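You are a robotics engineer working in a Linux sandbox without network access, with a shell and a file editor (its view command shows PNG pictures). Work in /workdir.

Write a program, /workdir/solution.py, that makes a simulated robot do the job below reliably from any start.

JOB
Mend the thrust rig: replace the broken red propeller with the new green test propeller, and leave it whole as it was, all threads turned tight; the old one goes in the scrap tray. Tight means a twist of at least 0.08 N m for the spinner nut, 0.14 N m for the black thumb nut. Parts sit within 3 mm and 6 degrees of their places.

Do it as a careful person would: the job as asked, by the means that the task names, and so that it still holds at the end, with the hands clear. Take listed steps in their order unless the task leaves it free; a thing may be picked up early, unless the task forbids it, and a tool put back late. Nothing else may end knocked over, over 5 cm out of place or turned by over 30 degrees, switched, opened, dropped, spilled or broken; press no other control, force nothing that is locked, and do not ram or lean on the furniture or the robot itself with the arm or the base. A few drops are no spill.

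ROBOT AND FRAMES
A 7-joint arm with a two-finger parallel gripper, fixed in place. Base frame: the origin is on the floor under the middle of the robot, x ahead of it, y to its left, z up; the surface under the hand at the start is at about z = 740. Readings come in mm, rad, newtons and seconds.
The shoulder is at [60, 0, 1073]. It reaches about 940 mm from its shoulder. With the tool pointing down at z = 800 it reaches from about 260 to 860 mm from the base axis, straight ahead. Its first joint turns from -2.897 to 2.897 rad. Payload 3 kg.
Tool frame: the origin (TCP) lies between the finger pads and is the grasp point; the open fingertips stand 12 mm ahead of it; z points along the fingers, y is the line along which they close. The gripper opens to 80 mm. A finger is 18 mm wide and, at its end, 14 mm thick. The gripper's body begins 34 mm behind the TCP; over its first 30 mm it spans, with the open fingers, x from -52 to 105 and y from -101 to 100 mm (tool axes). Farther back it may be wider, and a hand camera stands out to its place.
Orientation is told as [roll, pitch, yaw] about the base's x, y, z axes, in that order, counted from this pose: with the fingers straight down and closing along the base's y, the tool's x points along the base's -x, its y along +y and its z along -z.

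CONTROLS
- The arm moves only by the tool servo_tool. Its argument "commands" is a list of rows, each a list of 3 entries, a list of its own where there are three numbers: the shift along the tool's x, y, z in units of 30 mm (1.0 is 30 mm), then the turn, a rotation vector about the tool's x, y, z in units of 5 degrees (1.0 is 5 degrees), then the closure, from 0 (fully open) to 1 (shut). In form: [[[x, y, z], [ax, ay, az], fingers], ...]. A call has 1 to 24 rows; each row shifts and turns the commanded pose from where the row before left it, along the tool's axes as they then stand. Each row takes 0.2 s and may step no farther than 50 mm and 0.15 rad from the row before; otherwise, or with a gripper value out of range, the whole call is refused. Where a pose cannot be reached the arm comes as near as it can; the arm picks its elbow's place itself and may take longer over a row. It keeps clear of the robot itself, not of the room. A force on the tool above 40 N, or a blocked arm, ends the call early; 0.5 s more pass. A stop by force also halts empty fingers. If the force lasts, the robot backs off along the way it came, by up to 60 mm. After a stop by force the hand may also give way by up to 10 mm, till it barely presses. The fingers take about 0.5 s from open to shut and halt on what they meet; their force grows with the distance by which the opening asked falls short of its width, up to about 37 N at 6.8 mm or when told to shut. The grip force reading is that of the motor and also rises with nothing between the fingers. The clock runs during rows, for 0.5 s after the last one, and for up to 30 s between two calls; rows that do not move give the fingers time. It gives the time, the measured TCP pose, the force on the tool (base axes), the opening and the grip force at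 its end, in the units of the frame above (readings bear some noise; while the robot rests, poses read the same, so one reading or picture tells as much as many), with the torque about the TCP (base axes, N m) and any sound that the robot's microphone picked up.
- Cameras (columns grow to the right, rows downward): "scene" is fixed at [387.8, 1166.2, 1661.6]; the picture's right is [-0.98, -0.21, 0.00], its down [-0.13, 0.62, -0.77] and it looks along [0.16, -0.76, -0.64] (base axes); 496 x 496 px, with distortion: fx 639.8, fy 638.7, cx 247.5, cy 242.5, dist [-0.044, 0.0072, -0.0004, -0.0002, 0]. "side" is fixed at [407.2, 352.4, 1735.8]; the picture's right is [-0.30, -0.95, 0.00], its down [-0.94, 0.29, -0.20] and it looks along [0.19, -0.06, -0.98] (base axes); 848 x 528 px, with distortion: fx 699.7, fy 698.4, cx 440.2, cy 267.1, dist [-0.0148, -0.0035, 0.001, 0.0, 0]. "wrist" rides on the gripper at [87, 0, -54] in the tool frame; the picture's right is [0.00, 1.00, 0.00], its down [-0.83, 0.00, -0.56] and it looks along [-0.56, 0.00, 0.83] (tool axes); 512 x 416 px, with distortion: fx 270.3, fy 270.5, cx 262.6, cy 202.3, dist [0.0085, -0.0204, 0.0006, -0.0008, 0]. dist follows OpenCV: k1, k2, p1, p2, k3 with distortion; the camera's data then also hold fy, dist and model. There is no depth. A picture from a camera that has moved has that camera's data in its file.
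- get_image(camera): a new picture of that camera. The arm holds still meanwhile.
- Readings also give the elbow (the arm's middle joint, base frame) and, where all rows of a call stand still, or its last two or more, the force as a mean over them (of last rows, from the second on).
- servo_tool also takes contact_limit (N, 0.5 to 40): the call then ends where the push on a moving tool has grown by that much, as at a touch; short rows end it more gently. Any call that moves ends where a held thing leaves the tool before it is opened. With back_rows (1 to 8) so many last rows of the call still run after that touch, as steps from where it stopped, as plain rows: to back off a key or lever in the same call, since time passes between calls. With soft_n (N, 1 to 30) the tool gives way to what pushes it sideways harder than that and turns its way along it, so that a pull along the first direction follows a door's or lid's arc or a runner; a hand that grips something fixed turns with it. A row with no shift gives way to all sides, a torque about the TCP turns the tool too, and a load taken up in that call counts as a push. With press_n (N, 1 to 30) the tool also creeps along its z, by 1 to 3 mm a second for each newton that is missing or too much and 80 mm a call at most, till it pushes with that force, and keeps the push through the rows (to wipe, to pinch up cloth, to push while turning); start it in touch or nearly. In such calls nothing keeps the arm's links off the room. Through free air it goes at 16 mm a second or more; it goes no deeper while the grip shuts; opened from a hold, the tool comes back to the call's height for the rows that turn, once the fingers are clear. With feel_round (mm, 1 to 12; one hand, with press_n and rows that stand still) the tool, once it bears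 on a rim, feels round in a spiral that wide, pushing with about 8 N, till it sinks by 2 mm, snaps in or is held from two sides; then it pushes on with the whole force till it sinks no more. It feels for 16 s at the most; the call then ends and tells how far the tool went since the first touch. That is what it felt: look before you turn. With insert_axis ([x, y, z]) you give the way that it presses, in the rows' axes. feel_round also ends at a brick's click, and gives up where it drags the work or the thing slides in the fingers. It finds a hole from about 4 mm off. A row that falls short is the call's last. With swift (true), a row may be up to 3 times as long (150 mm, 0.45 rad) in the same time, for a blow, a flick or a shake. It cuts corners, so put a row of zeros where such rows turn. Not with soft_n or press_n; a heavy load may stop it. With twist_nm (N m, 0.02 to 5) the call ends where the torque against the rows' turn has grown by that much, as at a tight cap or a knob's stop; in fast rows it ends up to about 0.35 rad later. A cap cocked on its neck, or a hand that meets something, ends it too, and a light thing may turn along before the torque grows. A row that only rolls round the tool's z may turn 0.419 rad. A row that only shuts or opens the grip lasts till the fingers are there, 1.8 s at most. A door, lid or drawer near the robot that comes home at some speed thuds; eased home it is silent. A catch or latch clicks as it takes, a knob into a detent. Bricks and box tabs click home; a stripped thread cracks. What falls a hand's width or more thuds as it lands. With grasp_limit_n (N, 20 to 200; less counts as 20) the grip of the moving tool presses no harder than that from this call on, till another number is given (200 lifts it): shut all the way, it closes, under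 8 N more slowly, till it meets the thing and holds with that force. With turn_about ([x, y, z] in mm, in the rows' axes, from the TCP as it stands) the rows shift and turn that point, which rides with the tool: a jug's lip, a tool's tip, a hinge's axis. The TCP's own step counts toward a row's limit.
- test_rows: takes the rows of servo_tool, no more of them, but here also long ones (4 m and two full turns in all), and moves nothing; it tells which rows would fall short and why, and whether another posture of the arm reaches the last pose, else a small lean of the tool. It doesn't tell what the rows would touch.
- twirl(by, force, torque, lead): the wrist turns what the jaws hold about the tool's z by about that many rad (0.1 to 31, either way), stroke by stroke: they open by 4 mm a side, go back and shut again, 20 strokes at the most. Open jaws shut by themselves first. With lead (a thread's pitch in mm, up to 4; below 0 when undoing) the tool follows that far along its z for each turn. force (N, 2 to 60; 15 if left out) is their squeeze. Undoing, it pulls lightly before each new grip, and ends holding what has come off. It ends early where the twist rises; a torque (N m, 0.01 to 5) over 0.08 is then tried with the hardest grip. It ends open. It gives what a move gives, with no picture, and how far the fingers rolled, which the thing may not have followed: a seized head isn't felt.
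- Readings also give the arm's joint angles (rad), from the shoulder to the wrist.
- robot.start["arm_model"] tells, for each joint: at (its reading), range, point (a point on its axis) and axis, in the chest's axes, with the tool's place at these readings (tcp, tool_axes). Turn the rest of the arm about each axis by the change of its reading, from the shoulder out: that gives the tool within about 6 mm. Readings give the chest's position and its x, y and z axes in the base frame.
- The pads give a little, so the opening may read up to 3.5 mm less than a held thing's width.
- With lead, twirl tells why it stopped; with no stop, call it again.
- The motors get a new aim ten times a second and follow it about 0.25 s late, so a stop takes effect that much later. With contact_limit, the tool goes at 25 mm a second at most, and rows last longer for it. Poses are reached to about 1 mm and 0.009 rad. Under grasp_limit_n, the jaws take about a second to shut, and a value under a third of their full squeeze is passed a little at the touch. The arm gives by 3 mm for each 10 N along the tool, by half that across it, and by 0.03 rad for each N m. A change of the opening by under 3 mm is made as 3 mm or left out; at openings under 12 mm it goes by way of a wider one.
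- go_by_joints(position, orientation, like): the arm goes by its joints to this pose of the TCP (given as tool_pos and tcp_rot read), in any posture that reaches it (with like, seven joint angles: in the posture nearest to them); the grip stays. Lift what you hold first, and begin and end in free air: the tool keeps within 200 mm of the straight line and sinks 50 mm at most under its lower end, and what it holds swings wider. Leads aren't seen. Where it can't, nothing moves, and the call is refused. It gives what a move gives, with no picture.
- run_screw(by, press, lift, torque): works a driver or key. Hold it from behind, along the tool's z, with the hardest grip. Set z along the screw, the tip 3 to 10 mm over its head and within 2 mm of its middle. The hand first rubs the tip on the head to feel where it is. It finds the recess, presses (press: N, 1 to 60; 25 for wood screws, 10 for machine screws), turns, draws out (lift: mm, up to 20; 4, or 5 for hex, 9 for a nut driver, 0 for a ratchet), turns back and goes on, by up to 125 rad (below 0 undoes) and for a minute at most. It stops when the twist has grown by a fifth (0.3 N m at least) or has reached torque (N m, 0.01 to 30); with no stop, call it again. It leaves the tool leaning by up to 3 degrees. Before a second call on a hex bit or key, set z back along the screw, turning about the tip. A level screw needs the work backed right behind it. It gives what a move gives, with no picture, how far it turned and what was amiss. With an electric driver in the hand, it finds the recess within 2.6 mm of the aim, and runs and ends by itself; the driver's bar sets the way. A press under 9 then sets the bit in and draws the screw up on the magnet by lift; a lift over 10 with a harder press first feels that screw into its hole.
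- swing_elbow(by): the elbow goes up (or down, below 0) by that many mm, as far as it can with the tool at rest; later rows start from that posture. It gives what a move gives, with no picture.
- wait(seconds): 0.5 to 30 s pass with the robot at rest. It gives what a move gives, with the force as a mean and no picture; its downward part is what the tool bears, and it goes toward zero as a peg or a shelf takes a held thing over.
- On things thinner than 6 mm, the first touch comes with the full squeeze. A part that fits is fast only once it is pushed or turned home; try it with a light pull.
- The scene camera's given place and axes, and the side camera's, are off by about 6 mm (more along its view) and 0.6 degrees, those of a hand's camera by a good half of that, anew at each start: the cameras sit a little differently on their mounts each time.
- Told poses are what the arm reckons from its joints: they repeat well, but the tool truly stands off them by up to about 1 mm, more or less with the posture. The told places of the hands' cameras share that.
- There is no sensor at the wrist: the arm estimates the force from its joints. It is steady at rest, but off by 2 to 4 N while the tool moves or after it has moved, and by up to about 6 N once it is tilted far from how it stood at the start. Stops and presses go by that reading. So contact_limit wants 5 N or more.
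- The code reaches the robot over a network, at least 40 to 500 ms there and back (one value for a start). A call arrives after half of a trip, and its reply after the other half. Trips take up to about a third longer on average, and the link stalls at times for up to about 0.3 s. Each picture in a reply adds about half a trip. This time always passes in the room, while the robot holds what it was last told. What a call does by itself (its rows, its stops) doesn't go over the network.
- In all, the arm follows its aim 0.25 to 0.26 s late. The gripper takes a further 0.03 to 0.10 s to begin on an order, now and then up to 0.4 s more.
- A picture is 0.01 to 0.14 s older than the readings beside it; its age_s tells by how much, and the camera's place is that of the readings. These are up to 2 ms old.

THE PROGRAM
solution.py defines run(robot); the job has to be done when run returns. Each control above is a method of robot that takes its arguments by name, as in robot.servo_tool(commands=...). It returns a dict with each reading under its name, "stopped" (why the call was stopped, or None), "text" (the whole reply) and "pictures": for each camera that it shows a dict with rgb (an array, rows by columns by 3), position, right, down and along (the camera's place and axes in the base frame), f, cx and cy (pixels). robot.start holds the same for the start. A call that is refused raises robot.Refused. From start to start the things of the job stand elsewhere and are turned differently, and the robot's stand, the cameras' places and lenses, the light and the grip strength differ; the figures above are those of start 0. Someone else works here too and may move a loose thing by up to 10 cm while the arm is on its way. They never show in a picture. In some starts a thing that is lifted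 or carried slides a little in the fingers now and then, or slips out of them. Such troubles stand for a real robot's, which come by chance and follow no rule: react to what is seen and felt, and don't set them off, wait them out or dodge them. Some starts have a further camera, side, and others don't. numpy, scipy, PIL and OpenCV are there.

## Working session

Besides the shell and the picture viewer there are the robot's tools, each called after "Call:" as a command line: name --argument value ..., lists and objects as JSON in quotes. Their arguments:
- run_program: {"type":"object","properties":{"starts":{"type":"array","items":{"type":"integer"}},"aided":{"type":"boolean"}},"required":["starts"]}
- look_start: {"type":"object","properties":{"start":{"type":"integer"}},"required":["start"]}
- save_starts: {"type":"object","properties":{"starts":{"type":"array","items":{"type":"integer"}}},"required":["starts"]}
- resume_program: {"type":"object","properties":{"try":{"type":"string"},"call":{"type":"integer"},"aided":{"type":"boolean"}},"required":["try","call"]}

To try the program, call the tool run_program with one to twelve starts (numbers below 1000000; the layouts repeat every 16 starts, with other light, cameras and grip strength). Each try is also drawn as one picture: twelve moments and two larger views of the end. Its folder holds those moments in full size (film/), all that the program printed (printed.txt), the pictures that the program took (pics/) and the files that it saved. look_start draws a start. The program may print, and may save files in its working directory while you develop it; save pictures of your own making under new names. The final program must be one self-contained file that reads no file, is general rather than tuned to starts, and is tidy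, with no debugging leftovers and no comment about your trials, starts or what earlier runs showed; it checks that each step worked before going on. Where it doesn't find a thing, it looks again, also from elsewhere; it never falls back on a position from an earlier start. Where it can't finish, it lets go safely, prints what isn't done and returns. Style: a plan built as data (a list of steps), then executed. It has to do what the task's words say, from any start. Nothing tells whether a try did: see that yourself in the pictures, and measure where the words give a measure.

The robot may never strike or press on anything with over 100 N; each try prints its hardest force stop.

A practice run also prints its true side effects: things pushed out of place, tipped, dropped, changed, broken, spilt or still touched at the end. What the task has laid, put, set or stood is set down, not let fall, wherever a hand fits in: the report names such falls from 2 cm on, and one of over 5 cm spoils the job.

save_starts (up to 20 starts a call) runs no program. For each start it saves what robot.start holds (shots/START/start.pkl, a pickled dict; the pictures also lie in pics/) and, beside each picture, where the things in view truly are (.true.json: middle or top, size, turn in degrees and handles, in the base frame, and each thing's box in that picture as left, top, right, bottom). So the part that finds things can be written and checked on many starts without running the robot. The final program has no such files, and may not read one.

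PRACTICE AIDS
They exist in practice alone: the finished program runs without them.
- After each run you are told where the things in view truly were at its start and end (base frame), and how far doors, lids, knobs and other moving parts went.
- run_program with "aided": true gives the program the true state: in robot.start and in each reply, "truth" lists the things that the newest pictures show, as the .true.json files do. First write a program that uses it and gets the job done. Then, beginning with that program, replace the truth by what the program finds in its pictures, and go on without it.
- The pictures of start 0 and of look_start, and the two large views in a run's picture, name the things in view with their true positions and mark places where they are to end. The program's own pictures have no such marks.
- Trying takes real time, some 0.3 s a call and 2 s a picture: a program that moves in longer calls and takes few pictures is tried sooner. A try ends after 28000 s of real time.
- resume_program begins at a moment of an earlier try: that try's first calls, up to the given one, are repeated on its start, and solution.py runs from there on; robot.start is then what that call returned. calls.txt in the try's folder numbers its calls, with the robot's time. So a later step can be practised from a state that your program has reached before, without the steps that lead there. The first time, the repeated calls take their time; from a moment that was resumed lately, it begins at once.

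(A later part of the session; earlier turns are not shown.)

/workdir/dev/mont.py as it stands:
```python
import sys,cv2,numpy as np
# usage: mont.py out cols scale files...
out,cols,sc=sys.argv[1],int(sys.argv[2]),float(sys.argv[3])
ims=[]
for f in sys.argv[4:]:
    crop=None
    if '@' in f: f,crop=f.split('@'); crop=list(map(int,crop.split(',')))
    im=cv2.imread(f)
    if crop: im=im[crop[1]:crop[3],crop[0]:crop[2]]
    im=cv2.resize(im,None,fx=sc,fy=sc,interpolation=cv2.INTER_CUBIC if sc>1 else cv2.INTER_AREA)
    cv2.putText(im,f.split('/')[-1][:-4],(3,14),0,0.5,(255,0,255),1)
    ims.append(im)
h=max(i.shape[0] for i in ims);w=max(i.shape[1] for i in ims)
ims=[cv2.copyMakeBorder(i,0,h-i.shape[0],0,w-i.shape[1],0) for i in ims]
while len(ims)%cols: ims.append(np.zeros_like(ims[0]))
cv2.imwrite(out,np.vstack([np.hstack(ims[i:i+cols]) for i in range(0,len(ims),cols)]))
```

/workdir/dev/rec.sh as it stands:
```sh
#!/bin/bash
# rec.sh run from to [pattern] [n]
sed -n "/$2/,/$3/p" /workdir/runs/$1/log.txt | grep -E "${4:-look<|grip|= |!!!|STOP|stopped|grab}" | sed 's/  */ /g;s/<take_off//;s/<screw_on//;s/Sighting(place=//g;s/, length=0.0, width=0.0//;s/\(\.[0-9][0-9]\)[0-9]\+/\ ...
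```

View /workdir/view/a.png

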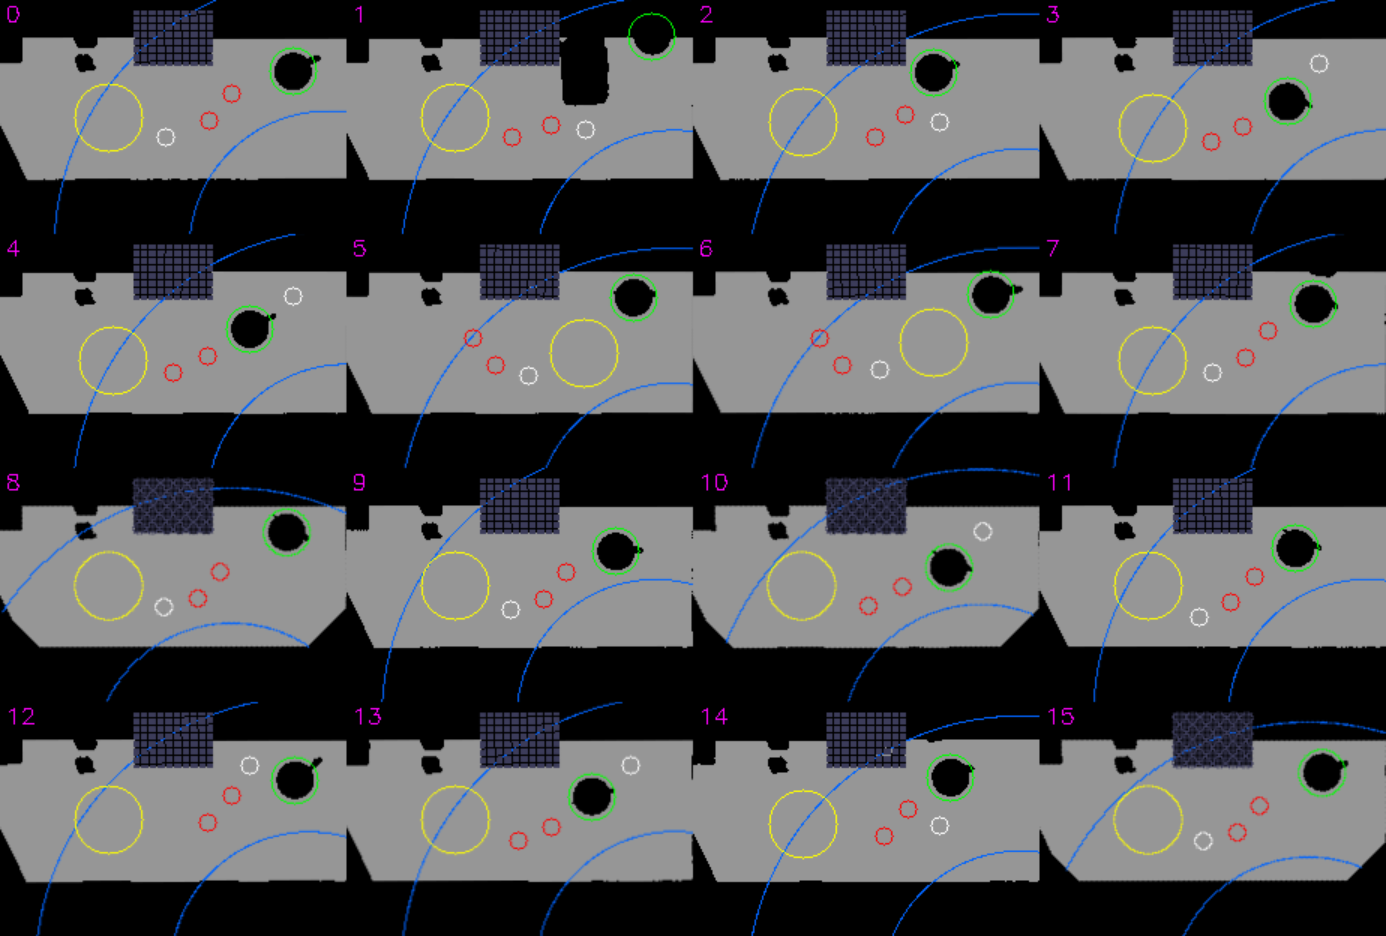

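Call:
run_program --starts '[0,2,3,4,5,7,8,10,12,13,14,15]' --aided true

```text
start 0: the program ran to its end; ended at 1701 s after 1012 calls; force stops 1, the hardest at 40 N; side effects: none; picture: runs/029_start0/film.png
truly, at the start (base frame, mm): green test propeller middle [540.0, 96.0, 762.0], turned -78.0 degrees; propeller guard middle [625.0, 412.0, 850.0], turned -90.0 degrees; spinner nut middle [625.0, 412.0, 826.0], turned -90.0 degrees; black thumb nut middle [625.0, 330.0, 850.0], turned -90.0 degrees; black thumb nut middle [625.0, 494.0, 850.0], turned -90.0 degrees; broken red propeller middle [634.0, 418.0, 811.0], turned -145.0 degrees; scrap tray top [686.0, 221.0, 744.0], turned 92.0 degrees; propeller peg middle [540.0, 96.0, 753.0], turned -78.0 degrees
truly, at the end (base frame, mm): 
take off the guard: stopped in row 1: the held thing left the tool; the commanded pose is now the measured one
DROP 0 green propeller [-73.  -1. 106.] [([-81, 0, 8], 175, 30)]
  ok 94 s [([-270, 213, 3], 170, 0)]
DROP 1 green propeller [-70.   0. 106.] [([-71, 0, 11], 37, 0)]
  ok 116 s [([-273, 213, 3], 57, 0)]
DROP 2 green propeller [-101.    0.   62.] [([-88, -28, 6], 81, 90)]
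  ok 101 s [([-272, 213, 3], 50, 0)]
DROP 3 green propeller [-40.   1. 106.] [([-40, 4, 11], 14, 0)]
  ok 113 s [([-273, 212, 3], 25, 0)]
DROP 4 green propeller [-19.   0. 106.] [([-29, 31, 11], 43, 0)]
  ok 150 s [([-274, 213, 3], 65, 0)]
DROP 5 green propeller [-21.  -0. 106.] [([-123, 61, 3], 138, 0)]
  ok 73 s [([-271, 212, 3], 138, 0)]
DROP 6 green propeller [-17.  -1. 106.] [([-19, 35, 14], 40, 90)]
  ok 97 s []
The rig is mended.

start 2: the program ran to its end; ended at 1326 s after 712 calls; force stops 0; side effects: none; picture: runs/029_start2/film.png
truly, at the start (base frame, mm): green test propeller middle [630.0, 231.0, 762.0], turned -81.0 degrees; propeller guard middle [725.0, 412.0, 850.0], turned -90.0 degrees; spinner nut middle [725.0, 412.0, 826.0], turned -90.0 degrees; black thumb nut middle [725.0, 330.0, 850.0], turned -90.0 degrees; black thumb nut middle [725.0, 494.0, 850.0], turned -90.0 degrees; broken red propeller middle [734.0, 418.0, 811.0], turned -145.0 degrees; scrap tray top [790.0, 90.0, 744.0], turned -90.0 degrees
truly, at the end (base frame, mm): green test propeller middle [598.0, 60.0, 747.0], turned -141.0 degrees; propeller guard middle [502.0, 580.0, 751.0], turned -90.0 degrees; spinner nut middle [498.0, 215.0, 750.0], turned 161.0 degrees; black thumb nut middle [526.0, 302.0, 746.0], turned -179.0 degrees; black thumb nut middle [466.0, 376.0, 746.0], turned -77.0 degrees; broken red propeller middle [779.0, 79.0, 748.0], turned 80.0 degrees; scrap tray top [790.0, 90.0, 744.0], turned -90.0 degrees; propeller peg middle [626.0, 236.0, 753.0], turned -81.0 degrees; scrap tray middle [790.0, 90.0, 755.0], turned -90.0 degrees
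DROP 0 green propeller [-110.    0.   62.] [([-99, -4, 2], -82, 0)]
  ok 82 s [([-124, -339, 2], -84, 0)]
DROP 1 green propeller [-19.  -1. 106.] [([-39, 80, 13], 167, 152)]
  ok 99 s [([-123, -340, 3], 173, 180)]
carry stopped in row 17: the held thing left the tool; the commanded pose is now the measured one
take: the jaws did not get the green propeller
take: the jaws did not get the green propeller
take: the jaws did not get the green propeller
take: the jaws did not get the green propeller
take: the jaws did not get the green propeller
take: the jaws did not get the green propeller
take: the jaws did not get the green propeller
take: the jaws did not get the green propeller
Stopped at "drops": GiveUp('8 tries failed').
Not done: drops.

start 3: the program ran to its end; ended at 1738 s after 1023 calls; force stops 1, the hardest at 40 N; side effects: none; picture: runs/029_start3/film.png
truly, at the start (base frame, mm): green test propeller middle [508.0, 259.0, 762.0], turned -116.0 degrees; propeller guard middle [675.0, 462.0, 850.0], turned -90.0 degrees; spinner nut middle [675.0, 462.0, 826.0], turned -90.0 degrees; black thumb nut middle [675.0, 380.0, 850.0], turned -90.0 degrees; black thumb nut middle [675.0, 544.0, 850.0], turned -90.0 degrees; broken red propeller middle [684.0, 468.0, 811.0], turned -145.0 degrees; scrap tray top [740.0, 140.0, 744.0], turned -90.0 degrees; propeller peg middle [508.0, 259.0, 753.0], turned -116.0 degrees
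truly, at the end (base frame, mm): green test propeller middle [410.0, 133.0, 744.0], turned -101.0 degrees; propeller guard middle [434.0, 621.0, 751.0], turned -90.0 degrees; spinner nut middle [605.0, 169.0, 750.0], turned -179.0 degrees; black thumb nut middle [448.0, 374.0, 746.0], turned -180.0 degrees; black thumb nut middle [407.0, 461.0, 746.0], turned -67.0 degrees; broken red propeller middle [730.0, 153.0, 748.0], turned -93.0 degrees; scrap tray top [740.0, 140.0, 744.0], turned -90.0 degrees; propeller peg middle [508.0, 259.0, 753.0], turned -116.0 degrees; scrap tray middle [740.0, 140.0, 755.0], turned -90.0 degrees
DROP 0 green propeller [-30.  -0. 105.] [([-100, 39, 4], -67, 180)]
  ok 82 s [([-267, -326, 4], -67, 180)]
DROP 1 green propeller [-76.  -0.  90.] [([-124, 40, 6], -144, 90)]
recover 1: the jaws did not get the green propeller
recover 1: the jaws did not get the green propeller
recover 1: the hub of the green propeller does not show clearly
recover 1: the jaws did not get the green propeller
  ok 253 s []
DROP 2 green propeller [-63.   0. 106.] [([-63, 0, 12], -144, 180)]
  ok 153 s []
DROP 3 green propeller [-103.   -1.   61.] [([-110, 6, 4], -118, 180)]
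  ok 82 s [([-272, -325, 4], -117, 180)]
DROP 4 green propeller [-78.  -1.  90.] [([-167, 69, 4], -73, 1)]
  ok 46 s [([-266, -328, 3], -74, 0)]
DROP 5 green propeller [-106.   -1.   62.] [([-98, -13, 3], -109, 0)]
  ok 81 s [([-266, -328, 3], -108, 0)]
DROP 6 green propeller [-30.  -0. 106.] [([-84, 45, 7], -113, 31)]
  ok 85 s [([-264, -329, 3], -101, 0)]
The rig is mended.

start 4: the program ran to its end; ended at 2244 s after 1145 calls; force stops 4, the hardest at 40 N; side effects: none; picture: runs/029_start4/film.png
truly, at the start (base frame, mm): green test propeller middle [528.0, 253.0, 762.0], turned -72.0 degrees; propeller guard middle [675.0, 462.0, 850.0], turned -90.0 degrees; spinner nut middle [675.0, 462.0, 826.0], turned -90.0 degrees; black thumb nut middle [675.0, 380.0, 850.0], turned -90.0 degrees; black thumb nut middle [675.0, 544.0, 850.0], turned -90.0 degrees; broken red propeller middle [684.0, 468.0, 811.0], turned -145.0 degrees; scrap tray top [740.0, 140.0, 744.0], turned -90.0 degrees; propeller peg middle [528.0, 253.0, 753.0], turned -72.0 degrees
truly, at the end (base frame, mm): green test propeller middle [406.0, 153.0, 744.0], turned -100.0 degrees; propeller guard middle [434.0, 621.0, 751.0], turned -90.0 degrees; spinner nut middle [403.0, 290.0, 750.0], turned -179.0 degrees; black thumb nut middle [463.0, 361.0, 746.0], turned -175.0 degrees; black thumb nut middle [405.0, 439.0, 746.0], turned -175.0 degrees; broken red propeller middle [732.0, 154.0, 748.0], turned -92.0 degrees; scrap tray top [740.0, 140.0, 744.0], turned -90.0 degrees; propeller peg middle [528.0, 253.0, 753.0], turned -72.0 degrees; scrap tray middle [740.0, 140.0, 755.0], turned -90.0 degrees
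DROP 0 green propeller [-87.  -0.  70.] [([-82, -22, 4], -89, 180)]
  ok 84 s [([-268, -307, 4], -90, 180)]
DROP 1 green propeller [-47.   0. 105.] [([-47, 1, 12], -144, 180)]
recover 1: the jaws did not get the green propeller
recover 1: the jaws did not get the green propeller
recover 1: the jaws did not get the green propeller
  ok 670 s [([-267, -308, 4], -152, 180)]
DROP 2 green propeller [-22.   1. 106.] [([-126, 129, 4], -107, 180)]
  ok 53 s [([-268, -308, 4], -107, 180)]
DROP 3 green propeller [-58.  -1. 106.] [([-61, 28, 12], 172, 180)]
  ok 114 s []
DROP 4 green propeller [-104.   -0.   62.] [([-109, 5, 4], -117, 180)]
  ok 82 s []
DROP 5 green propeller [-33.  -1. 107.] [([-45, 11, 11], -133, 0)]
  ok 153 s [([-275, -306, 3], -117, 0)]
DROP 6 green propeller [-72.   0. 105.] [([-134, 25, 3], -100, 0)]
  ok 64 s [([-269, -309, 3], -100, 0)]
The rig is mended.

start 5: the program ran to its end; ended at 1710 s after 851 calls; force stops 0; side effects: none; picture: runs/029_start5/film.png
truly, at the start (base frame, mm): green test propeller middle [651.0, 120.0, 762.0], turned -92.0 degrees; propeller guard middle [725.0, 412.0, 850.0], turned -90.0 degrees; spinner nut middle [725.0, 412.0, 826.0], turned -90.0 degrees; black thumb nut middle [725.0, 330.0, 850.0], turned -90.0 degrees; black thumb nut middle [725.0, 494.0, 850.0], turned -90.0 degrees; broken red propeller middle [734.0, 418.0, 811.0], turned -145.0 degrees; scrap tray top [790.0, 90.0, 744.0], turned -90.0 degrees; propeller peg middle [651.0, 120.0, 753.0], turned -92.0 degrees
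truly, at the end (base frame, mm): green test propeller middle [651.0, 120.0, 762.0], turned -92.0 degrees; propeller guard middle [503.0, 580.0, 751.0], turned -90.0 degrees; spinner nut middle [458.0, 411.0, 750.0], turned -177.0 degrees; black thumb nut middle [577.0, 256.0, 746.0], turned -179.0 degrees; black thumb nut middle [505.0, 315.0, 746.0], turned -75.0 degrees; broken red propeller middle [466.0, 194.0, 744.0], turned -93.0 degrees; scrap tray top [790.0, 90.0, 744.0], turned -90.0 degrees; propeller peg middle [651.0, 120.0, 753.0], turned -92.0 degrees; scrap tray middle [790.0, 90.0, 755.0], turned -90.0 degrees
DROP 0 red propeller [-67.   0. 105.] [([-61, 7, 11], -143, 0)]
  ok 121 s [([-258, -222, 3], -134, 0)]
DROP 1 red propeller [-33.   1. 119.] [([-84, 78, 7], -124, 27)]
  ok 89 s [([-257, -219, 3], -120, 0)]
DROP 2 red propeller [-76.   0. 104.] [([-85, 0, 4], -89, 180)]
  ok 84 s [([-260, -217, 4], -89, 180)]
DROP 3 red propeller [-34.   0. 120.] [([-55, 17, 12], -116, 180)]
  ok 89 s [([-258, -217, 4], -99, 180)]
take: the jaws did not get the red propeller
DROP 4 red propeller [-40.  -1. 121.] [([-51, 16, 12], -125, 180)]
  ok 124 s [([-259, -221, 4], -133, 180)]
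DROP 5 red propeller [-46.   0. 120.] [([-53, 5, 12], -136, 180)]
  ok 120 s [([-257, -222, 4], -142, 180)]
DROP 6 red propeller [-58.   0. 120.] [([-65, 11, 12], -102, 180)]
  ok 120 s [([-260, -217, 3], -93, 0)]
The rig is mended.

start 7: the program ran to its end; ended at 1326 s after 758 calls; force stops 2, the hardest at 40 N; side effects: none; picture: runs/029_start7/film.png
truly, at the start (base frame, mm): green test propeller middle [595.0, 191.0, 762.0], turned -122.0 degrees; propeller guard middle [675.0, 462.0, 850.0], turned -90.0 degrees; spinner nut middle [675.0, 462.0, 826.0], turned -90.0 degrees; black thumb nut middle [675.0, 380.0, 850.0], turned -90.0 degrees; black thumb nut middle [675.0, 544.0, 850.0], turned -90.0 degrees; broken red propeller middle [684.0, 468.0, 811.0], turned -145.0 degrees; scrap tray top [729.0, 216.0, 744.0], turned -102.0 degrees
truly, at the end (base frame, mm): green test propeller middle [595.0, 191.0, 762.0], turned -122.0 degrees; propeller guard middle [438.0, 622.0, 751.0], turned -90.0 degrees; spinner nut middle [406.0, 463.0, 750.0], turned 174.0 degrees; black thumb nut middle [528.0, 306.0, 746.0], turned -177.0 degrees; black thumb nut middle [454.0, 365.0, 746.0], turned -86.0 degrees; broken red propeller middle [450.0, 237.0, 745.0], turned 67.0 degrees; scrap tray top [729.0, 216.0, 744.0], turned -102.0 degrees; propeller peg middle [595.0, 191.0, 753.0], turned -122.0 degrees; scrap tray middle [729.0, 216.0, 755.0], turned -102.0 degrees
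DROP 0 red propeller [-59.  -0. 106.] [([-50, 8, 12], -145, 0)]
  ok 104 s [([-257, -222, 4], -141, 0)]
DROP 1 red propeller [-62.   0. 122.] [([-57, 4, 12], -145, 0)]
  ok 103 s [([-259, -231, 6], -135, 90)]
DROP 2 red propeller [-40.  -1. 121.] [([-93, 150, 4], 21, 0)]
  ok 51 s [([-258, -223, 4], 20, 0)]
DROP 3 red propeller [-42.   0. 121.] [([-106, 136, 4], -66, 0)]
  ok 52 s [([-264, -217, 4], -66, 0)]
DROP 4 red propeller [-71.   1. 121.] [([-97, 36, 4], -111, 0)]
  ok 76 s [([-258, -218, 4], -110, 0)]
DROP 5 red propeller [-18.  -0. 121.] [([-40, 54, 14], 3, 90)]
  ok 125 s [([-261, -220, 4], 19, 180)]
take: the jaws did not get the red propeller
carry stopped in row 13: the held thing left the tool; the commanded pose is now the measured one
The rig is mended.

start 8: the program ran to its end; ended at 857 s after 506 calls; force stops 0; side effects: none; picture: runs/029_start8/film.png
truly, at the start (base frame, mm): green test propeller middle [593.0, 330.0, 762.0], turned -79.0 degrees; propeller guard middle [433.0, 592.0, 850.0], turned -45.0 degrees; spinner nut middle [433.0, 592.0, 826.0], turned -45.0 degrees; black thumb nut middle [491.0, 534.0, 850.0], turned -45.0 degrees; black thumb nut middle [375.0, 650.0, 850.0], turned -45.0 degrees; broken red propeller middle [435.0, 603.0, 811.0], turned -100.0 degrees; scrap tray top [707.0, 410.0, 744.0], turned -45.0 degrees
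truly, at the end (base frame, mm): green test propeller middle [287.0, 554.0, 748.0], turned 46.0 degrees; propeller guard middle [161.0, 564.0, 751.0], turned -45.0 degrees; spinner nut middle [226.0, 422.0, 750.0], turned -137.0 degrees; black thumb nut middle [398.0, 380.0, 746.0], turned -136.0 degrees; black thumb nut middle [305.0, 372.0, 746.0], turned -138.0 degrees; broken red propeller middle [707.0, 394.0, 748.0], turned 129.0 degrees; scrap tray top [707.0, 410.0, 744.0], turned -45.0 degrees; timer battery middle [219.0, 700.0, 751.0], turned -37.0 degrees; timer cover middle [322.0, 806.0, 758.0], turned 45.0 degrees; propeller peg middle [593.0, 330.0, 753.0], turned -79.0 degrees
DROP 0 green propeller [-42.  -1. 106.] [([-130, 77, 8], 1, 105)]
recover 0: the hub of the green propeller does not show
recover 0: the hub of the green propeller does not show
recover 0: the hub of the green propeller does not show
recover 0: the hub of the green propeller does not show
recover 0: the hub of the green propeller does not show
recover 0: the hub of the green propeller does not show
recover 0: the hub of the green propeller does not show
recover 0: the hub of the green propeller does not show
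Stopped at "drops": GiveUp('8 tries failed').
Not done: drops.

start 10: the program ran to its end; ended at 1815 s after 962 calls; force stops 2, the hardest at 40 N; side effects: none; picture: runs/029_start10/film.png
truly, at the start (base frame, mm): green test propeller middle [334.0, 398.0, 762.0], turned -70.0 degrees; propeller guard middle [292.0, 663.0, 850.0], turned -45.0 degrees; spinner nut middle [292.0, 663.0, 826.0], turned -45.0 degrees; black thumb nut middle [350.0, 605.0, 850.0], turned -45.0 degrees; black thumb nut middle [234.0, 721.0, 850.0], turned -45.0 degrees; broken red propeller middle [294.0, 674.0, 811.0], turned -100.0 degrees; scrap tray top [566.0, 481.0, 744.0], turned -45.0 degrees; propeller peg middle [334.0, 398.0, 753.0], turned -70.0 degrees
truly, at the end (base frame, mm): green test propeller middle [397.0, 382.0, 744.0], turned -84.0 degrees; propeller guard middle [19.0, 636.0, 751.0], turned -45.0 degrees; spinner nut middle [139.0, 383.0, 750.0], turned -135.0 degrees; black thumb nut middle [213.0, 443.0, 746.0], turned -137.0 degrees; black thumb nut middle [108.0, 470.0, 746.0], turned -137.0 degrees; broken red propeller middle [551.0, 481.0, 748.0], turned -45.0 degrees; scrap tray top [566.0, 481.0, 744.0], turned -45.0 degrees; propeller peg middle [334.0, 398.0, 753.0], turned -70.0 degrees; scrap tray middle [566.0, 481.0, 755.0], turned -45.0 degrees; thrust rig leaflet middle [580.0, 779.0, 873.0], turned -44.0 degrees
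DROP 0 green propeller [-48.   0. 105.] [([-83, 50, 7], -123, 32)]
  ok 90 s [([-109, -362, 3], -118, 0)]
DROP 1 green propeller [-75.  -0.  90.] [([-85, 14, 7], -138, 31)]
  ok 80 s [([-106, -361, 3], -138, 0)]
DROP 2 green propeller [-100.   -1.   62.] [([-84, -21, 6], -101, 90)]
  ok 119 s [([-108, -363, 3], -99, 0)]
DROP 3 green propeller [-22.   1. 106.] [([-36, 26, 11], -138, 0)]
  ok 208 s [([-102, -365, 3], -126, 0)]
DROP 4 green propeller [-45.   1. 106.] [([-45, 0, 11], -144, 0)]
  ok 232 s [([-106, -362, 3], -154, 0)]
DROP 5 green propeller [-77.   0.  91.] [([-106, 18, 3], -116, 0)]
  ok 85 s [([-106, -363, 3], -116, 0)]
carry stopped in row 10: the held thing left the tool; the commanded pose is now the measured one
The rig is mended.

start 12: the program ran to its end; ended at 1727 s after 954 calls; force stops 1, the hardest at 40 N; side effects: none; picture: runs/029_start12/film.png
truly, at the start (base frame, mm): green test propeller middle [573.0, 35.0, 762.0], turned -60.0 degrees; propeller guard middle [675.0, 362.0, 850.0], turned -90.0 degrees; spinner nut middle [675.0, 362.0, 826.0], turned -90.0 degrees; black thumb nut middle [675.0, 280.0, 850.0], turned -90.0 degrees; black thumb nut middle [675.0, 444.0, 850.0], turned -90.0 degrees; broken red propeller middle [684.0, 368.0, 811.0], turned -145.0 degrees; scrap tray top [740.0, 40.0, 744.0], turned -90.0 degrees
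truly, at the end (base frame, mm): green test propeller middle [415.0, 139.0, 744.0], turned -38.0 degrees; propeller guard middle [463.0, 534.0, 751.0], turned -90.0 degrees; spinner nut middle [454.0, 267.0, 750.0], turned 172.0 degrees; black thumb nut middle [607.0, 158.0, 746.0], turned 178.0 degrees; black thumb nut middle [528.0, 206.0, 746.0], turned 179.0 degrees; broken red propeller middle [729.0, 29.0, 748.0], turned 92.0 degrees; scrap tray top [740.0, 40.0, 744.0], turned -90.0 degrees; propeller peg middle [573.0, 35.0, 753.0], turned -60.0 degrees; scrap tray middle [740.0, 40.0, 755.0], turned -90.0 degrees
DROP 0 green propeller [-89.   0.  70.] [([-109, -22, 3], 100, 0)]
  ok 81 s [([-260, -224, 3], 100, 0)]
DROP 1 green propeller [-39.  -1. 105.] [([-84, 63, 8], 28, 149)]
  ok 88 s []
DROP 2 green propeller [-97.   1.  62.] [([-126, 14, 3], 131, 0)]
  ok 77 s [([-260, -224, 3], 130, 0)]
DROP 3 green propeller [-51.   0. 106.] [([-50, 0, 11], -144, 0)]
  ok 170 s [([-260, -223, 3], -68, 0)]
DROP 4 green propeller [-35.  -0. 106.] [([-90, 34, 6], -116, 159)]
  ok 88 s [([-260, -224, 4], -105, 180)]
DROP 5 green propeller [-30.  -1. 106.] [([-52, 51, 12], -177, 180)]
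  ok 120 s [([-258, -225, 4], -175, 180)]
DROP 6 green propeller [-105.   -1.   62.] [([-123, -8, 3], -39, 0)]
  ok 81 s [([-260, -223, 3], -38, 0)]
The rig is mended.

start 13: the program ran to its end; ended at 1847 s after 982 calls; force stops 2, the hardest at 40 N; side effects: none; picture: runs/029_start13/film.png
truly, at the start (base frame, mm): green test propeller middle [513.0, 225.0, 762.0], turned -74.0 degrees; propeller guard middle [675.0, 412.0, 850.0], turned -90.0 degrees; spinner nut middle [675.0, 412.0, 826.0], turned -90.0 degrees; black thumb nut middle [675.0, 330.0, 850.0], turned -90.0 degrees; black thumb nut middle [675.0, 494.0, 850.0], turned -90.0 degrees; broken red propeller middle [684.0, 418.0, 811.0], turned -145.0 degrees; scrap tray top [740.0, 90.0, 744.0], turned -90.0 degrees
truly, at the end (base frame, mm): green test propeller middle [513.0, 225.0, 762.0], turned -74.0 degrees; propeller guard middle [464.0, 584.0, 751.0], turned -90.0 degrees; spinner nut middle [607.0, 128.0, 750.0], turned 172.0 degrees; black thumb nut middle [439.0, 331.0, 746.0], turned -178.0 degrees; black thumb nut middle [404.0, 422.0, 746.0], turned 178.0 degrees; broken red propeller middle [469.0, 55.0, 744.0], turned 62.0 degrees; scrap tray top [740.0, 90.0, 744.0], turned -90.0 degrees; propeller peg middle [513.0, 225.0, 753.0], turned -74.0 degrees; scrap tray middle [740.0, 90.0, 755.0], turned -90.0 degrees
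DROP 0 red propeller [-40.  -1. 106.] [([-43, -10, 12], -170, 180)]
  ok 161 s [([-205, -357, 4], -167, 180)]
DROP 1 red propeller [-93.  -0.  77.] [([-121, 22, 3], -114, 0)]
  ok 77 s [([-204, -352, 3], -115, 0)]
DROP 2 red propeller [-103.   -0.   77.] [([-100, 3, 7], -136, 15)]
  ok 73 s [([-203, -354, 3], -132, 0)]
DROP 3 red propeller [-95.  -0.  76.] [([-94, -28, 3], -75, 0)]
  ok 77 s [([-207, -351, 3], -75, 0)]
DROP 4 red propeller [-49.   0. 122.] [([-55, -4, 11], 35, 0)]
recover 4: the jaws did not get the red propeller
recover 4: the jaws did not get the red propeller
  ok 516 s [([-206, -358, 4], 33, 180)]
carry the red propeller slipped from the fingers
DROP 6 red propeller [-95.  -1.  76.] [([-100, -9, 6], 55, 26)]
  ok 82 s [([-204, -358, 3], 62, 0)]
The rig is mended.

start 14: the program ran to its end; ended at 1736 s after 872 calls; force stops 0; side effects: ts broken is still touched; picture: runs/029_start14/film.png
truly, at the start (base frame, mm): green test propeller middle [627.0, 192.0, 762.0], turned -84.0 degrees; propeller guard middle [725.0, 412.0, 850.0], turned -90.0 degrees; spinner nut middle [725.0, 412.0, 826.0], turned -90.0 degrees; black thumb nut middle [725.0, 330.0, 850.0], turned -90.0 degrees; black thumb nut middle [725.0, 494.0, 850.0], turned -90.0 degrees; broken red propeller middle [734.0, 418.0, 811.0], turned -145.0 degrees; scrap tray top [782.0, 176.0, 744.0], turned 98.0 degrees; propeller peg middle [627.0, 192.0, 753.0], turned -84.0 degrees
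truly, at the end (base frame, mm): green test propeller middle [627.0, 192.0, 762.0], turned -84.0 degrees; propeller guard middle [501.0, 582.0, 751.0], turned -90.0 degrees; spinner nut middle [497.0, 217.0, 750.0], turned 160.0 degrees; black thumb nut middle [541.0, 301.0, 746.0], turned 179.0 degrees; black thumb nut middle [471.0, 364.0, 746.0], turned -54.0 degrees; broken red propeller middle [0.0, 381.0, 1043.0], turned -61.0 degrees; scrap tray top [782.0, 176.0, 744.0], turned 98.0 degrees
DROP 0 red propeller [-41.  -1. 106.] [([-51, 44, 12], -158, 180)]
  ok 91 s [([-237, -328, 4], -155, 180)]
DROP 1 red propeller [-105.   -0.   77.] [([-111, 11, 3], -81, 0)]
  ok 84 s [([-238, -320, 3], -80, 0)]
DROP 2 red propeller [-63.  -0. 120.] [([-57, 3, 11], -145, 0)]
  ok 131 s [([-236, -329, 3], -154, 0)]
DROP 3 red propeller [-75.   1. 105.] [([-79, 6, 7], -156, 28)]
  ok 87 s [([-240, -322, 28], -137, 21)]
take: stopped in row 7: the force on the tool changed by as much as was asked; the commanded pose now lies on the row's line, as far along as the tool got
take: the red propeller is not to be seen
take: the red propeller is not to be seen
take: the red propeller is not to be seen
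take: the red propeller is not to be seen
take: the red propeller is not to be seen
take: the red propeller is not to be seen
take: the red propeller is not to be seen
Stopped at "drops": GiveUp('8 tries failed').
Not done: drops.

start 15: the program ran to its end; ended at 2065 s after 965 calls; force stops 0; side effects: none; picture: runs/029_start15/film.png
truly, at the start (base frame, mm): green test propeller middle [500.0, 397.0, 762.0], turned -36.0 degrees; propeller guard middle [363.0, 663.0, 850.0], turned -45.0 degrees; spinner nut middle [363.0, 663.0, 826.0], turned -45.0 degrees; black thumb nut middle [421.0, 605.0, 850.0], turned -45.0 degrees; black thumb nut middle [305.0, 721.0, 850.0], turned -45.0 degrees; broken red propeller middle [365.0, 674.0, 811.0], turned -100.0 degrees; scrap tray top [636.0, 481.0, 744.0], turned -45.0 degrees; propeller peg middle [500.0, 397.0, 753.0], turned -36.0 degrees
truly, at the end (base frame, mm): green test propeller middle [500.0, 397.0, 762.0], turned -36.0 degrees; propeller guard middle [91.0, 635.0, 751.0], turned -45.0 degrees; spinner nut middle [154.0, 493.0, 750.0], turned -141.0 degrees; black thumb nut middle [326.0, 451.0, 746.0], turned -138.0 degrees; black thumb nut middle [235.0, 443.0, 746.0], turned -135.0 degrees; broken red propeller middle [350.0, 321.0, 744.0], turned 80.0 degrees; scrap tray top [636.0, 481.0, 744.0], turned -45.0 degrees; propeller peg middle [500.0, 397.0, 753.0], turned -36.0 degrees; scrap tray middle [636.0, 481.0, 755.0], turned -45.0 degrees
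DROP 0 red propeller [-85.   0.  90.] [([-97, -6, 3], -82, 0)]
  ok 90 s [([-252, -227, 3], -92, 0)]
carry stopped in row 4: the held thing left the tool; the commanded pose is now the measured one
DROP 2 red propeller [-32.  -0. 121.] [([-49, 42, 12], -151, 180)]
  ok 99 s [([-247, -233, 4], -144, 180)]
DROP 3 red propeller [-88.   0.  85.] [([-138, 29, 4], -62, 180)]
  ok 61 s [([-254, -230, 4], -62, 180)]
DROP 4 red propeller [-57.   1. 121.] [([-40, 1, 11], 35, 0)]
  ok 197 s [([-257, -233, 3], -19, 0)]
carry stopped in row 9: the held thing left the tool; the commanded pose is now the measured one
DROP 6 red propeller [-72.  -0. 120.] []
recover 6: the red propeller is not to be seen
recover 6: the red propeller is not to be seen
recover 6: the red propeller is not to be seen
recover 6: the red propeller is not to be seen
recover 6: the red propeller is not to be seen
recover 6: the red propeller is not to be seen
  ok 588 s [([-250, -233, 3], 35, 0)]
The rig is mended.
```

```bash
cd /workdir; dev/rec.sh 029_start4 'DROPAT 1' 'DROPAT 2' 'seek_clear|touch =|roomiest|look<look_at<confirm' 22 | cut -c1-175; echo; dev/rec.sh 029_start10 'DROPAT 4' 'DROPAT 5' 'seek_clear|roomiest|look<look_at<confirm' 22 | cut -c1-175; echo;  grep -h "passed its limit" runs/029_*/log.txt | sed 's/  */ /g' | cut -c1-130
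```

```text
 411 810.5 v088 look<look_at<confirm wrist [('green tes', [628, 462, 753], -144, 180)]
 = roomiest (([625.47, 460.58, 772.26]), (2.82), ([-0.15, -0.48, 0. ]))
 415 815.3 reach_for<seek_clear<lay_free [584.8 461.1 916.3] y0.00 [ 0. -0.] F [-1.2 -3. -1.9] op 0.0 g 35.0 
 416 819.1 travel<reach_for<seek_clear [545.4 486.7 926.7] y2.83 [ -8.9 -27.2] F [-0.2 -0.2 -2.1] op 0.0 g 34.8 
 419 830.0 reach_for<seek_clear<lay_free conta=7 [624.9 461.1 774.3] y2.83 [ -8.9 -27.2] F [-1.3 -2.9 -0.3] op 0.0 g 35.6 
 420 832.4 touch<reach_for<seek_clear conta=5 [625.2 461.4 772. ] y2.83 [ -8.9 -27.2] F [-1.2 -2.5 -0.7] op 0.0 g 35.3 STOP 8: (contact)
 421 833.6 touch<reach_for<seek_clear [625.4 461.5 772. ] y2.83 [ -9. -27.1] F [-2. -3.6 2.9] op 0.0 g 35.6 
 422 834.5 touch<reach_for<seek_clear [624.6 461.2 772. ] y2.83 [ -8.9 -27.2] F [-0.6 -1.6 3.2] op 0.0 g 35.3 
 423 840.1 seek_clear<lay_free<pick_propeller press=7 [533.7 461.2 754.8] y2.82 [ -8.9 -27.5] F [ 5.3 -1.1 3.5] op 0.0 g 35.7 
 424 841.3 seek_clear<lay_free<pick_propeller press=7 [525.9 461.1 755.1] y2.82 [ -8.9 -27.6] F [ 5.5 -3.3 9.6] op 0.0 g 35.3 
 428 854.4 v090 look<look_at<confirm wrist [('black thu', [463, 361, 746], -175, 0)]
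 430 857.9 v091 look<look_at<confirm wrist [('green tes', [625, 462, 753], -141, 180)]
 = roomiest (([622.52, 460.31, 772.29]), (-0.36), ([-0.19, -0.49, 0. ]))
 434 863.1 reach_for<seek_clear<lay_free [585.2 461.8 915.7] y0.01 [-0.1 -0. ] F [-1.3 -0.8 -0.4] op 0.0 g 26.4 
 435 866.3 travel<reach_for<seek_clear [539.5 492. 928.1] y-0.37 [-10.8 -27.9] F [-0.7 -2.4 -1.7] op 0.0 g 26.8 
 438 877.6 reach_for<seek_clear<lay_free conta=7 [621.6 460.4 773.3] y-0.37 [-10.9 -27.9] F [-2.1 -1. 0.7] op 0.0 g 26.6 
 439 879.8 touch<reach_for<seek_clear conta=5 [622.5 461.5 771.9] y-0.37 [-10.8 -27.8] F [-0.3 -0.9 0.5] op 0.0 g 26.5 STOP 7: (contact)
 440 881.0 touch<reach_for<seek_clear [622.5 461. 771.9] y-0.37 [-10.9 -27.9] F [-0.5 -0.9 4.1] op 0.0 g 26.3 
 441 881.9 touch<reach_for<seek_clear [622.4 461.1 771.9] y-0.37 [-10.9 -27.9] F [-0.1 -0.4 2.3] op 0.0 g 26.6 
 442 887.5 seek_clear<lay_free<pick_propeller press=7 [532.7 460. 755.2] y-0.37 [-10.9 -28.4] F [10.6 -3.1 9. ] op 0.0 g 26.5 
 443 888.5 seek_clear<lay_free<pick_propeller press=7 [527.2 460.6 755. ] y-0.37 [-10.8 -28.2] F [ 3.3 -2.9 6.5] op 0.0 g 26.6 
 447 903.2 v093 look<look_at<confirm wrist [('black thu', [463, 361, 746], -175, 0)]

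 739 1395.5 v171 look<look_at<confirm wrist [('green tes', [260, 631, 752], -99, 0)]
 = roomiest (([258.76, 628.17, 771.87]), (0.61), ([ 0.2 , -0.29, 0. ]))
 743 1400.2 reach_for<seek_clear<lay_free [228. 598.2 915.9] y0.78 [ 0.2 -0.2] F [2.7 1.2 0.7] op 0.0 g 28.4 
 744 1402.5 travel<reach_for<seek_clear [215.4 598.2 917.6] y0.61 [ 11.5 -16.4] F [3.1 2. 0.1] op 0.0 g 28.8 
 747 1412.7 reach_for<seek_clear<lay_free conta=7 [258.1 628.6 772.7] y0.61 [ 11.5 -16.4] F [0.4 3.3 0.2] op 0.0 g 28.4 
 748 1414.7 touch<reach_for<seek_clear conta=5 [257.5 628. 771.2] y0.61 [ 11.5 -16.3] F [0.6 3.8 1.1] op 0.0 g 28.8 STOP 7: (contact)
 749 1415.9 touch<reach_for<seek_clear [257.4 628.1 771.1] y0.61 [ 11.5 -16.4] F [0.6 3.9 2.8] op 0.0 g 29.1 
 750 1417.0 touch<reach_for<seek_clear [257.3 628. 771.1] y0.61 [ 11.5 -16.4] F [0.6 4. 3.1] op 0.0 g 28.8 
 751 1422.6 seek_clear<lay_free<pick_propeller press=7 [192.3 561.8 754.5] y0.61 [ 11.7 -16.5] F [6.4 4. 4.9] op 0.0 g 28.4 
 752 1423.7 seek_clear<lay_free<pick_propeller press=7 [188. 557.5 754.5] y0.61 [ 11.7 -16.5] F [9.6 7.9 8.6] op 0.0 g 28.3 
 756 1436.0 v173 look<look_at<confirm wrist [('black thu', [213, 443, 746], -137, 0), ('black thu', [108, 470, 746], -137, 0)]
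 761 1443.9 v174 look<look_at<confirm wrist [('green tes', [252, 616, 752], -102, 0)]
 = roomiest (([249.57, 614.06, 772.22]), (3.41), ([ 0.19, -0.67, -0. ]))
 765 1449.1 reach_for<seek_clear<lay_free [227.6 598.9 916.1] y0.78 [-0.1 -0.1] F [1.4 3.8 1.2] op 0.0 g 26.9 
 766 1453.3 travel<reach_for<seek_clear [114.5 575.6 938.4] y3.41 [ 10.9 -38.7] F [2.2 1.4 1.5] op 0.0 g 27.2 
 769 1466.0 reach_for<seek_clear<lay_free conta=7 [249.2 614.8 773.1] y3.41 [ 10.8 -38.6] F [2. 4.7 0.7] op 0.0 g 27.1 
 770 1468.0 touch<reach_for<seek_clear conta=5 [249.1 614.7 772. ] y3.41 [ 10.8 -38.6] F [1.7 4.5 1.7] op 0.0 g 27.9 STOP 6: (contact)
 771 1469.2 touch<reach_for<seek_clear [249.2 615. 771.8] y3.41 [ 10.9 -38.7] F [2. 4.2 5.2] op 0.0 g 27.5 
 772 1470.1 touch<reach_for<seek_clear [249.2 615. 771.8] y3.41 [ 10.9 -38.7] F [2. 4.2 3.6] op 0.0 g 27.3 
 773 1475.3 seek_clear<lay_free<pick_propeller press=7 [190.1 554.1 754.9] y3.41 [ 11.2 -39.1] F [6.6 8.1 7.4] op 0.0 g 27.3 
 781 1496.1 v176 look<look_at<confirm wrist [('green tes', [239, 601, 749], -98, 32), ('black thu', [213, 443, 746], -137, 0), ('black thu', [108, 470, 746], -137, 0)]
 783 1499.0 v177 look<look_at<confirm wrist [('green tes', [239, 601, 749], -98, 32)]

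 785 1336.5 seek_clear<lay_free<pick_propeller press=7 [525.3 445.4 763.7] y0.29 [-0.1 -0.2] F [-0.2 0. -0.7] Tz 0.25 op 0.0 g 0.1
 623 1191.2 seek_clear<lay_free<pick_propeller press=7 [189.9 598.1 762.5] y3.85 [0.1 0.2] F [1.3 3.2 0. ] Tz -0.15 op 0.0 g 29.1 
 640 1223.5 seek_clear<lay_free<pick_propeller press=7 [184.2 614.5 763.1] y1.31 [-0. -0.2] F [-0.6 -1.5 3.6] Tz -0.09 op 0.0 g 0.
 819 1499.2 seek_clear<lay_free<pick_propeller press=7 [541.3 413.8 762.5] y2.98 [ 0. -0.] F [-1.2 1.2 1.9] Tz 0.03 op 0.0 g 0.2 q
 343 653.6 seek_clear<hold<take_off press=7 [544. 413.4 761.1] y0.63 [-0.1 -0.2] F [-2.2 -0.1 4. ] Tz -0.04 op 0.0 g 0.3 q0.8,0.7,
 821 1573.0 seek_clear<hold<take_off press=7 [586.1 421. 767.5] y0.62 [ 0. -0.3] F [-1.4 -0.5 1.6] Tz 0.11 op 0.0 g 0.1 q0.6,0.8,0
 622 1080.3 seek_clear<lay_free<pick_propeller press=7 [596.2 461.6 770.6] y2.64 [-19.1 -35.4] F [-1.4 -0.5 -0.8] Tz 0.05 op 0.0 g
 500 1012.6 seek_clear<lay_free<pick_propeller press=7 [609.5 451.1 769.7] y3.23 [ 0. -0.2] F [ 2.1 -1.8 -0.9] Tz -0.08 op 0.0 g 0
 589 1220.2 seek_clear<lay_free<pick_propeller press=7 [592.9 444.1 765.5] y-0.77 [-20.9 -21.2] F [-1. -2.1 -1.9] Tz 0.25 op 0.0 g
 825 1677.2 seek_clear<lay_free<pick_propeller press=7 [561. 488.6 763.9] y3.27 [ 0. -0.1] F [-0.9 -1.5 -0.2] Tz 0.13 op 0.0 g 35.
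1003 1992.4 seek_clear<lay_free<pick_propeller press=7 [598.1 469.3 768.9] y3.25 [ 1.2 -8.6] F [-2.1 -2.1 2.6] Tz 0.15 op 0.0 g 36
 298 543.7 seek_clear<hold<take_off press=7 [563.9 467.2 764.1] y3.24 [ 0.2 -0.1] F [-0.6 0.8 2. ] Tz 0.05 op 0.0 g 0.7 q0.4,0.9,0
 387 689.7 seek_clear<hold<take_off press=7 [560.2 461.4 762.2] y0.04 [ 0.4 -8.7] F [-0.6 -0.5 0.4] Tz -0.04 op 0.0 g 0.3 q0.8,0.8
```

```bash
cd /workdir; dev/rec.sh 029_start2 'carry stopped' 'Stopped' 'look<|look wr|roomiest|grip<|= touch|find_prop' 14 | cut -c1-175; echo; dev/rec.sh 029_start14 'DROPAT 3' 'Stopped' 'look<|look wr|roomiest|grip<|let_go|!!!' 26 | cut -c1-175; echo;  dev/rec.sh 029_start15 'DROPAT 6' 'Stopped' 'look<|look wr' 8 | cut -c1-175
```

```text
 481 923.5 v107 look<_drop_cycles wrist [('green tes', [576, 273, 747], -139, 90), ('black thu', [526, 302, 746], -179, 0), ('p peg', [630, 231, 753], -81, 0)]
 485 932.1 v108 look<look_at<confirm wrist [('green tes', [576, 273, 747], -139, 90), ('spinner n', [498, 215, 750], 161, 0), ('black thu', [526, 302, 746], -179, 0), ('p peg'
 = find_propeller ([584.32, 279.2 , 746.9 ]), yaw=-2.43, score=(1.0), length=(119.58), width=(11.31))
 = roomiest (([584.32, 279.2 , 755.4 ]), 0.70, ([ 0., -0., 0.]))
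 = touch 761.0
 494 950.8 grip<grab<lay_free grasp=200 [585.4 279.5 761. ] y0.71 [ 0.1 -0.6] F [1. 0.2 2.4] op 8.3 g 38.1 
 495 950.8 v109 look<grab<lay_free wrist [('green tes', [577, 272, 748], -139, 90), ('black thu', [526, 302, 746], -179, 0), ('p peg', [626, 236, 753], -81, 0)]
 497 952.9 v110 look<grab<lay_free wrist [('green tes', [577, 272, 755], -139, 90), ('black thu', [526, 302, 746], -179, 0), ('p peg', [626, 236, 753], -81, 0)]
 = roomiest (([601.74, 72.33, 761. ]), (0.70), ([ 0. , -0.01, 0. ]))
 = touch 760.6
 504 971.0 v111 look<set_aside<lay_free wrist [('green tes', [594, 65, 747], -139, 90)]
 507 974.8 v112 look<set_aside<lay_free wrist [('green tes', [594, 65, 747], -139, 90)]
 510 980.5 v113 look<look_at<confirm wrist [('green tes', [594, 65, 747], -139, 90)]
 = find_propeller ([608.35, 75.96, 746.9 ]), yaw=-2.43, score=(0.99), length=(107.73), width=(13.05))

 536 1081.3 v106 look<look_at<confirm wrist [('broken re', [646, 418, 748], -156, 28)]
 539 1084.2 v107 look<overviews<find_fallen wrist [('broken re', [646, 418, 748], -156, 28)]
 = roomiest (([648.61, 419.83, 764.59]), (0.36), ([ 0.05, -0.14, 0. ]))
 551 1113.5 v108 look<look_at<confirm wrist [('black thu', [471, 364, 746], -54, 0), ('broken re', [572, 415, 744], -149, 0)]
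 554 1118.4 v109 look<overviews<find_fallen wrist [('broken re', [572, 415, 744], -149, 0)]
 = roomiest (([570.34, 413.21, 754.1 ]), 0.56, ([ 0., -0., 0.]))
 562 1137.6 grip<grab<hold grasp=200 [570.9 412.9 753. ] y0.56 [ 0. -0.3] F [2.2 2.1 2.5] op 11.4 g 43.7 
 563 1137.6 v110 look<grab<hold wrist [('broken re', [569, 413, 745], -140, 4)]
 565 1139.7 v111 look<grab<hold wrist [('broken re', [569, 413, 752], -140, 4)]
 = roomiest (([489.43, 83.93, 753. ]), (0.56), ([ 0. , -0.01, 0. ]))
 573 1161.6 v112 look<set_aside wrist [('broken re', [488, 84, 745], -140, 4)]
 574 1163.5 let_go<set_aside [489.4 83.1 753.5] y0.56 [-0.1 -0.1] F [1.6 1.4 5. ] op 28.2 g 0.0 
 575 1165.5 creep<let_go<set_aside conta=12 [489.6 83.3 776. ] y0.56 [-0.1 -0.2] F [1.4 1.1 1. ] op 28.2 g 0.1 
 576 1165.5 v113 look<set_aside wrist [('broken re', [485, 90, 769], -137, 21)]
 577 1165.5 v114 look<_true<_drop_cycles wrist [('broken re', [485, 90, 769], -137, 21)]
 580 1171.4 v115 look<look_at<confirm wrist [('broken re', [461, 86, 924], -159, 21)]
 583 1177.4 v116 look<overviews<find_fallen wrist [('broken re', [634, 447, 911], -169, 20)]
 = roomiest (([725.86, 504.66, 810.44]), (2.79), ([-0.24, -0.66, 0. ]))
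!!!! take: STOP 7: (contact)
 588 1192.5 v117 look wrist [('broken re', [716, 510, 823], -14, 40)]
 596 1211.0 v118 look<look_at<confirm wrist [('broken re', [703, 512, 923], -161, 17)]
 599 1215.2 v119 look<overviews<find_fallen wrist [('broken re', [636, 444, 908], -160, 21)]
 601 1218.4 v120 look<overviews<find_fallen wrist [('broken re', [556, 444, 1063], -160, 21)]
 602 1218.4 v121 look<hints<search side [('broken re', [556, 444, 1063], -160, 21)]
 603 1218.4 v122 look<hints<search scene [('broken re', [556, 443, 1063], -160, 22)]
 605 1225.2 v123 look<look_at<confirm wrist [('broken re', [595, -62, 923], -170, 22)]

 676 1479.2 v137 look<look_at<confirm wrist [('broken re', [271, 619, 925], 42, 158)]
 679 1482.5 v138 look<overviews<find_fallen wrist [('broken re', [277, 625, 910], 42, 158)]
 681 1486.2 v139 look<overviews<find_fallen wrist [('broken re', [221, 569, 1065], 42, 157)]
 682 1486.2 v140 look<hints<search side [('broken re', [221, 569, 1065], 42, 157)]
 683 1486.2 v141 look<hints<search scene [('broken re', [221, 569, 1065], 42, 157)]
 685 1491.0 v142 look<lookouts<hints wrist [('black thu', [326, 451, 746], -138, 0), ('black thu', [235, 443, 746], -135, 0), ('broken re', [229, 454, 1045], 63, 157)]
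 687 1495.0 v143 look<lookouts<hints wrist [('broken re', [442, 298, 1046], 31, 157)]
 689 1500.6 v144 look<lookouts<hints wrist [('broken re', [-32, 476, 1043], 94, 157)]
```

```bash
cd /workdir; python dev/mont.py view/a.png 3 1 runs/029_start14/v{111,113,116}.png runs/029_start15/v{134,138}.png runs/029_start2/v113.png;  dev/rec.sh 029_start15 'DROPAT 4' 'DROPAT 6' 'look<|look wr|grip<|!!!' 80 | tail -12 | cut -c1-175
```

```text
 631 1380.0 v126 look<look_at<confirm wrist [('broken re', [269, 629, 748], 84, 149)]
 634 1384.2 v127 look<overviews<find_fallen wrist [('broken re', [269, 629, 748], 84, 149)]
 646 1412.7 v128 look<look_at<confirm wrist [('spinner n', [154, 493, 750], -141, 0), ('broken re', [226, 608, 745], 106, 180)]
 649 1417.8 v129 look<overviews<find_fallen wrist [('broken re', [226, 608, 745], 106, 180)]
 657 1443.7 grip<grab<hold grasp=200 [226.8 605.7 753.2] y1.84 [-0.1 -0.3] F [1.2 1. 1.7] op 9.0 g 42.9 
 658 1443.7 v130 look<grab<hold wrist [('broken re', [226, 608, 749], 102, 176)]
 660 1446.2 v131 look<grab<hold wrist [('broken re', [226, 608, 756], 102, 176)]
 665 1461.7 v132 look<_drop_cycles wrist [('broken re', [312, 614, 855], 75, 158)]
 670 1471.2 v133 look<overviews<_drop_cycles wrist [('broken re', [277, 626, 910], 42, 158)]
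 671 1471.2 v134 look<_true<_drop_cycles wrist [('broken re', [277, 626, 910], 42, 157)]
 673 1475.3 v135 look<overviews<_drop_cycles wrist [('broken re', [219, 570, 1065], 42, 158)]
 674 1475.3 v136 look<_true<_drop_cycles wrist [('broken re', [219, 570, 1065], 42, 158)]
```

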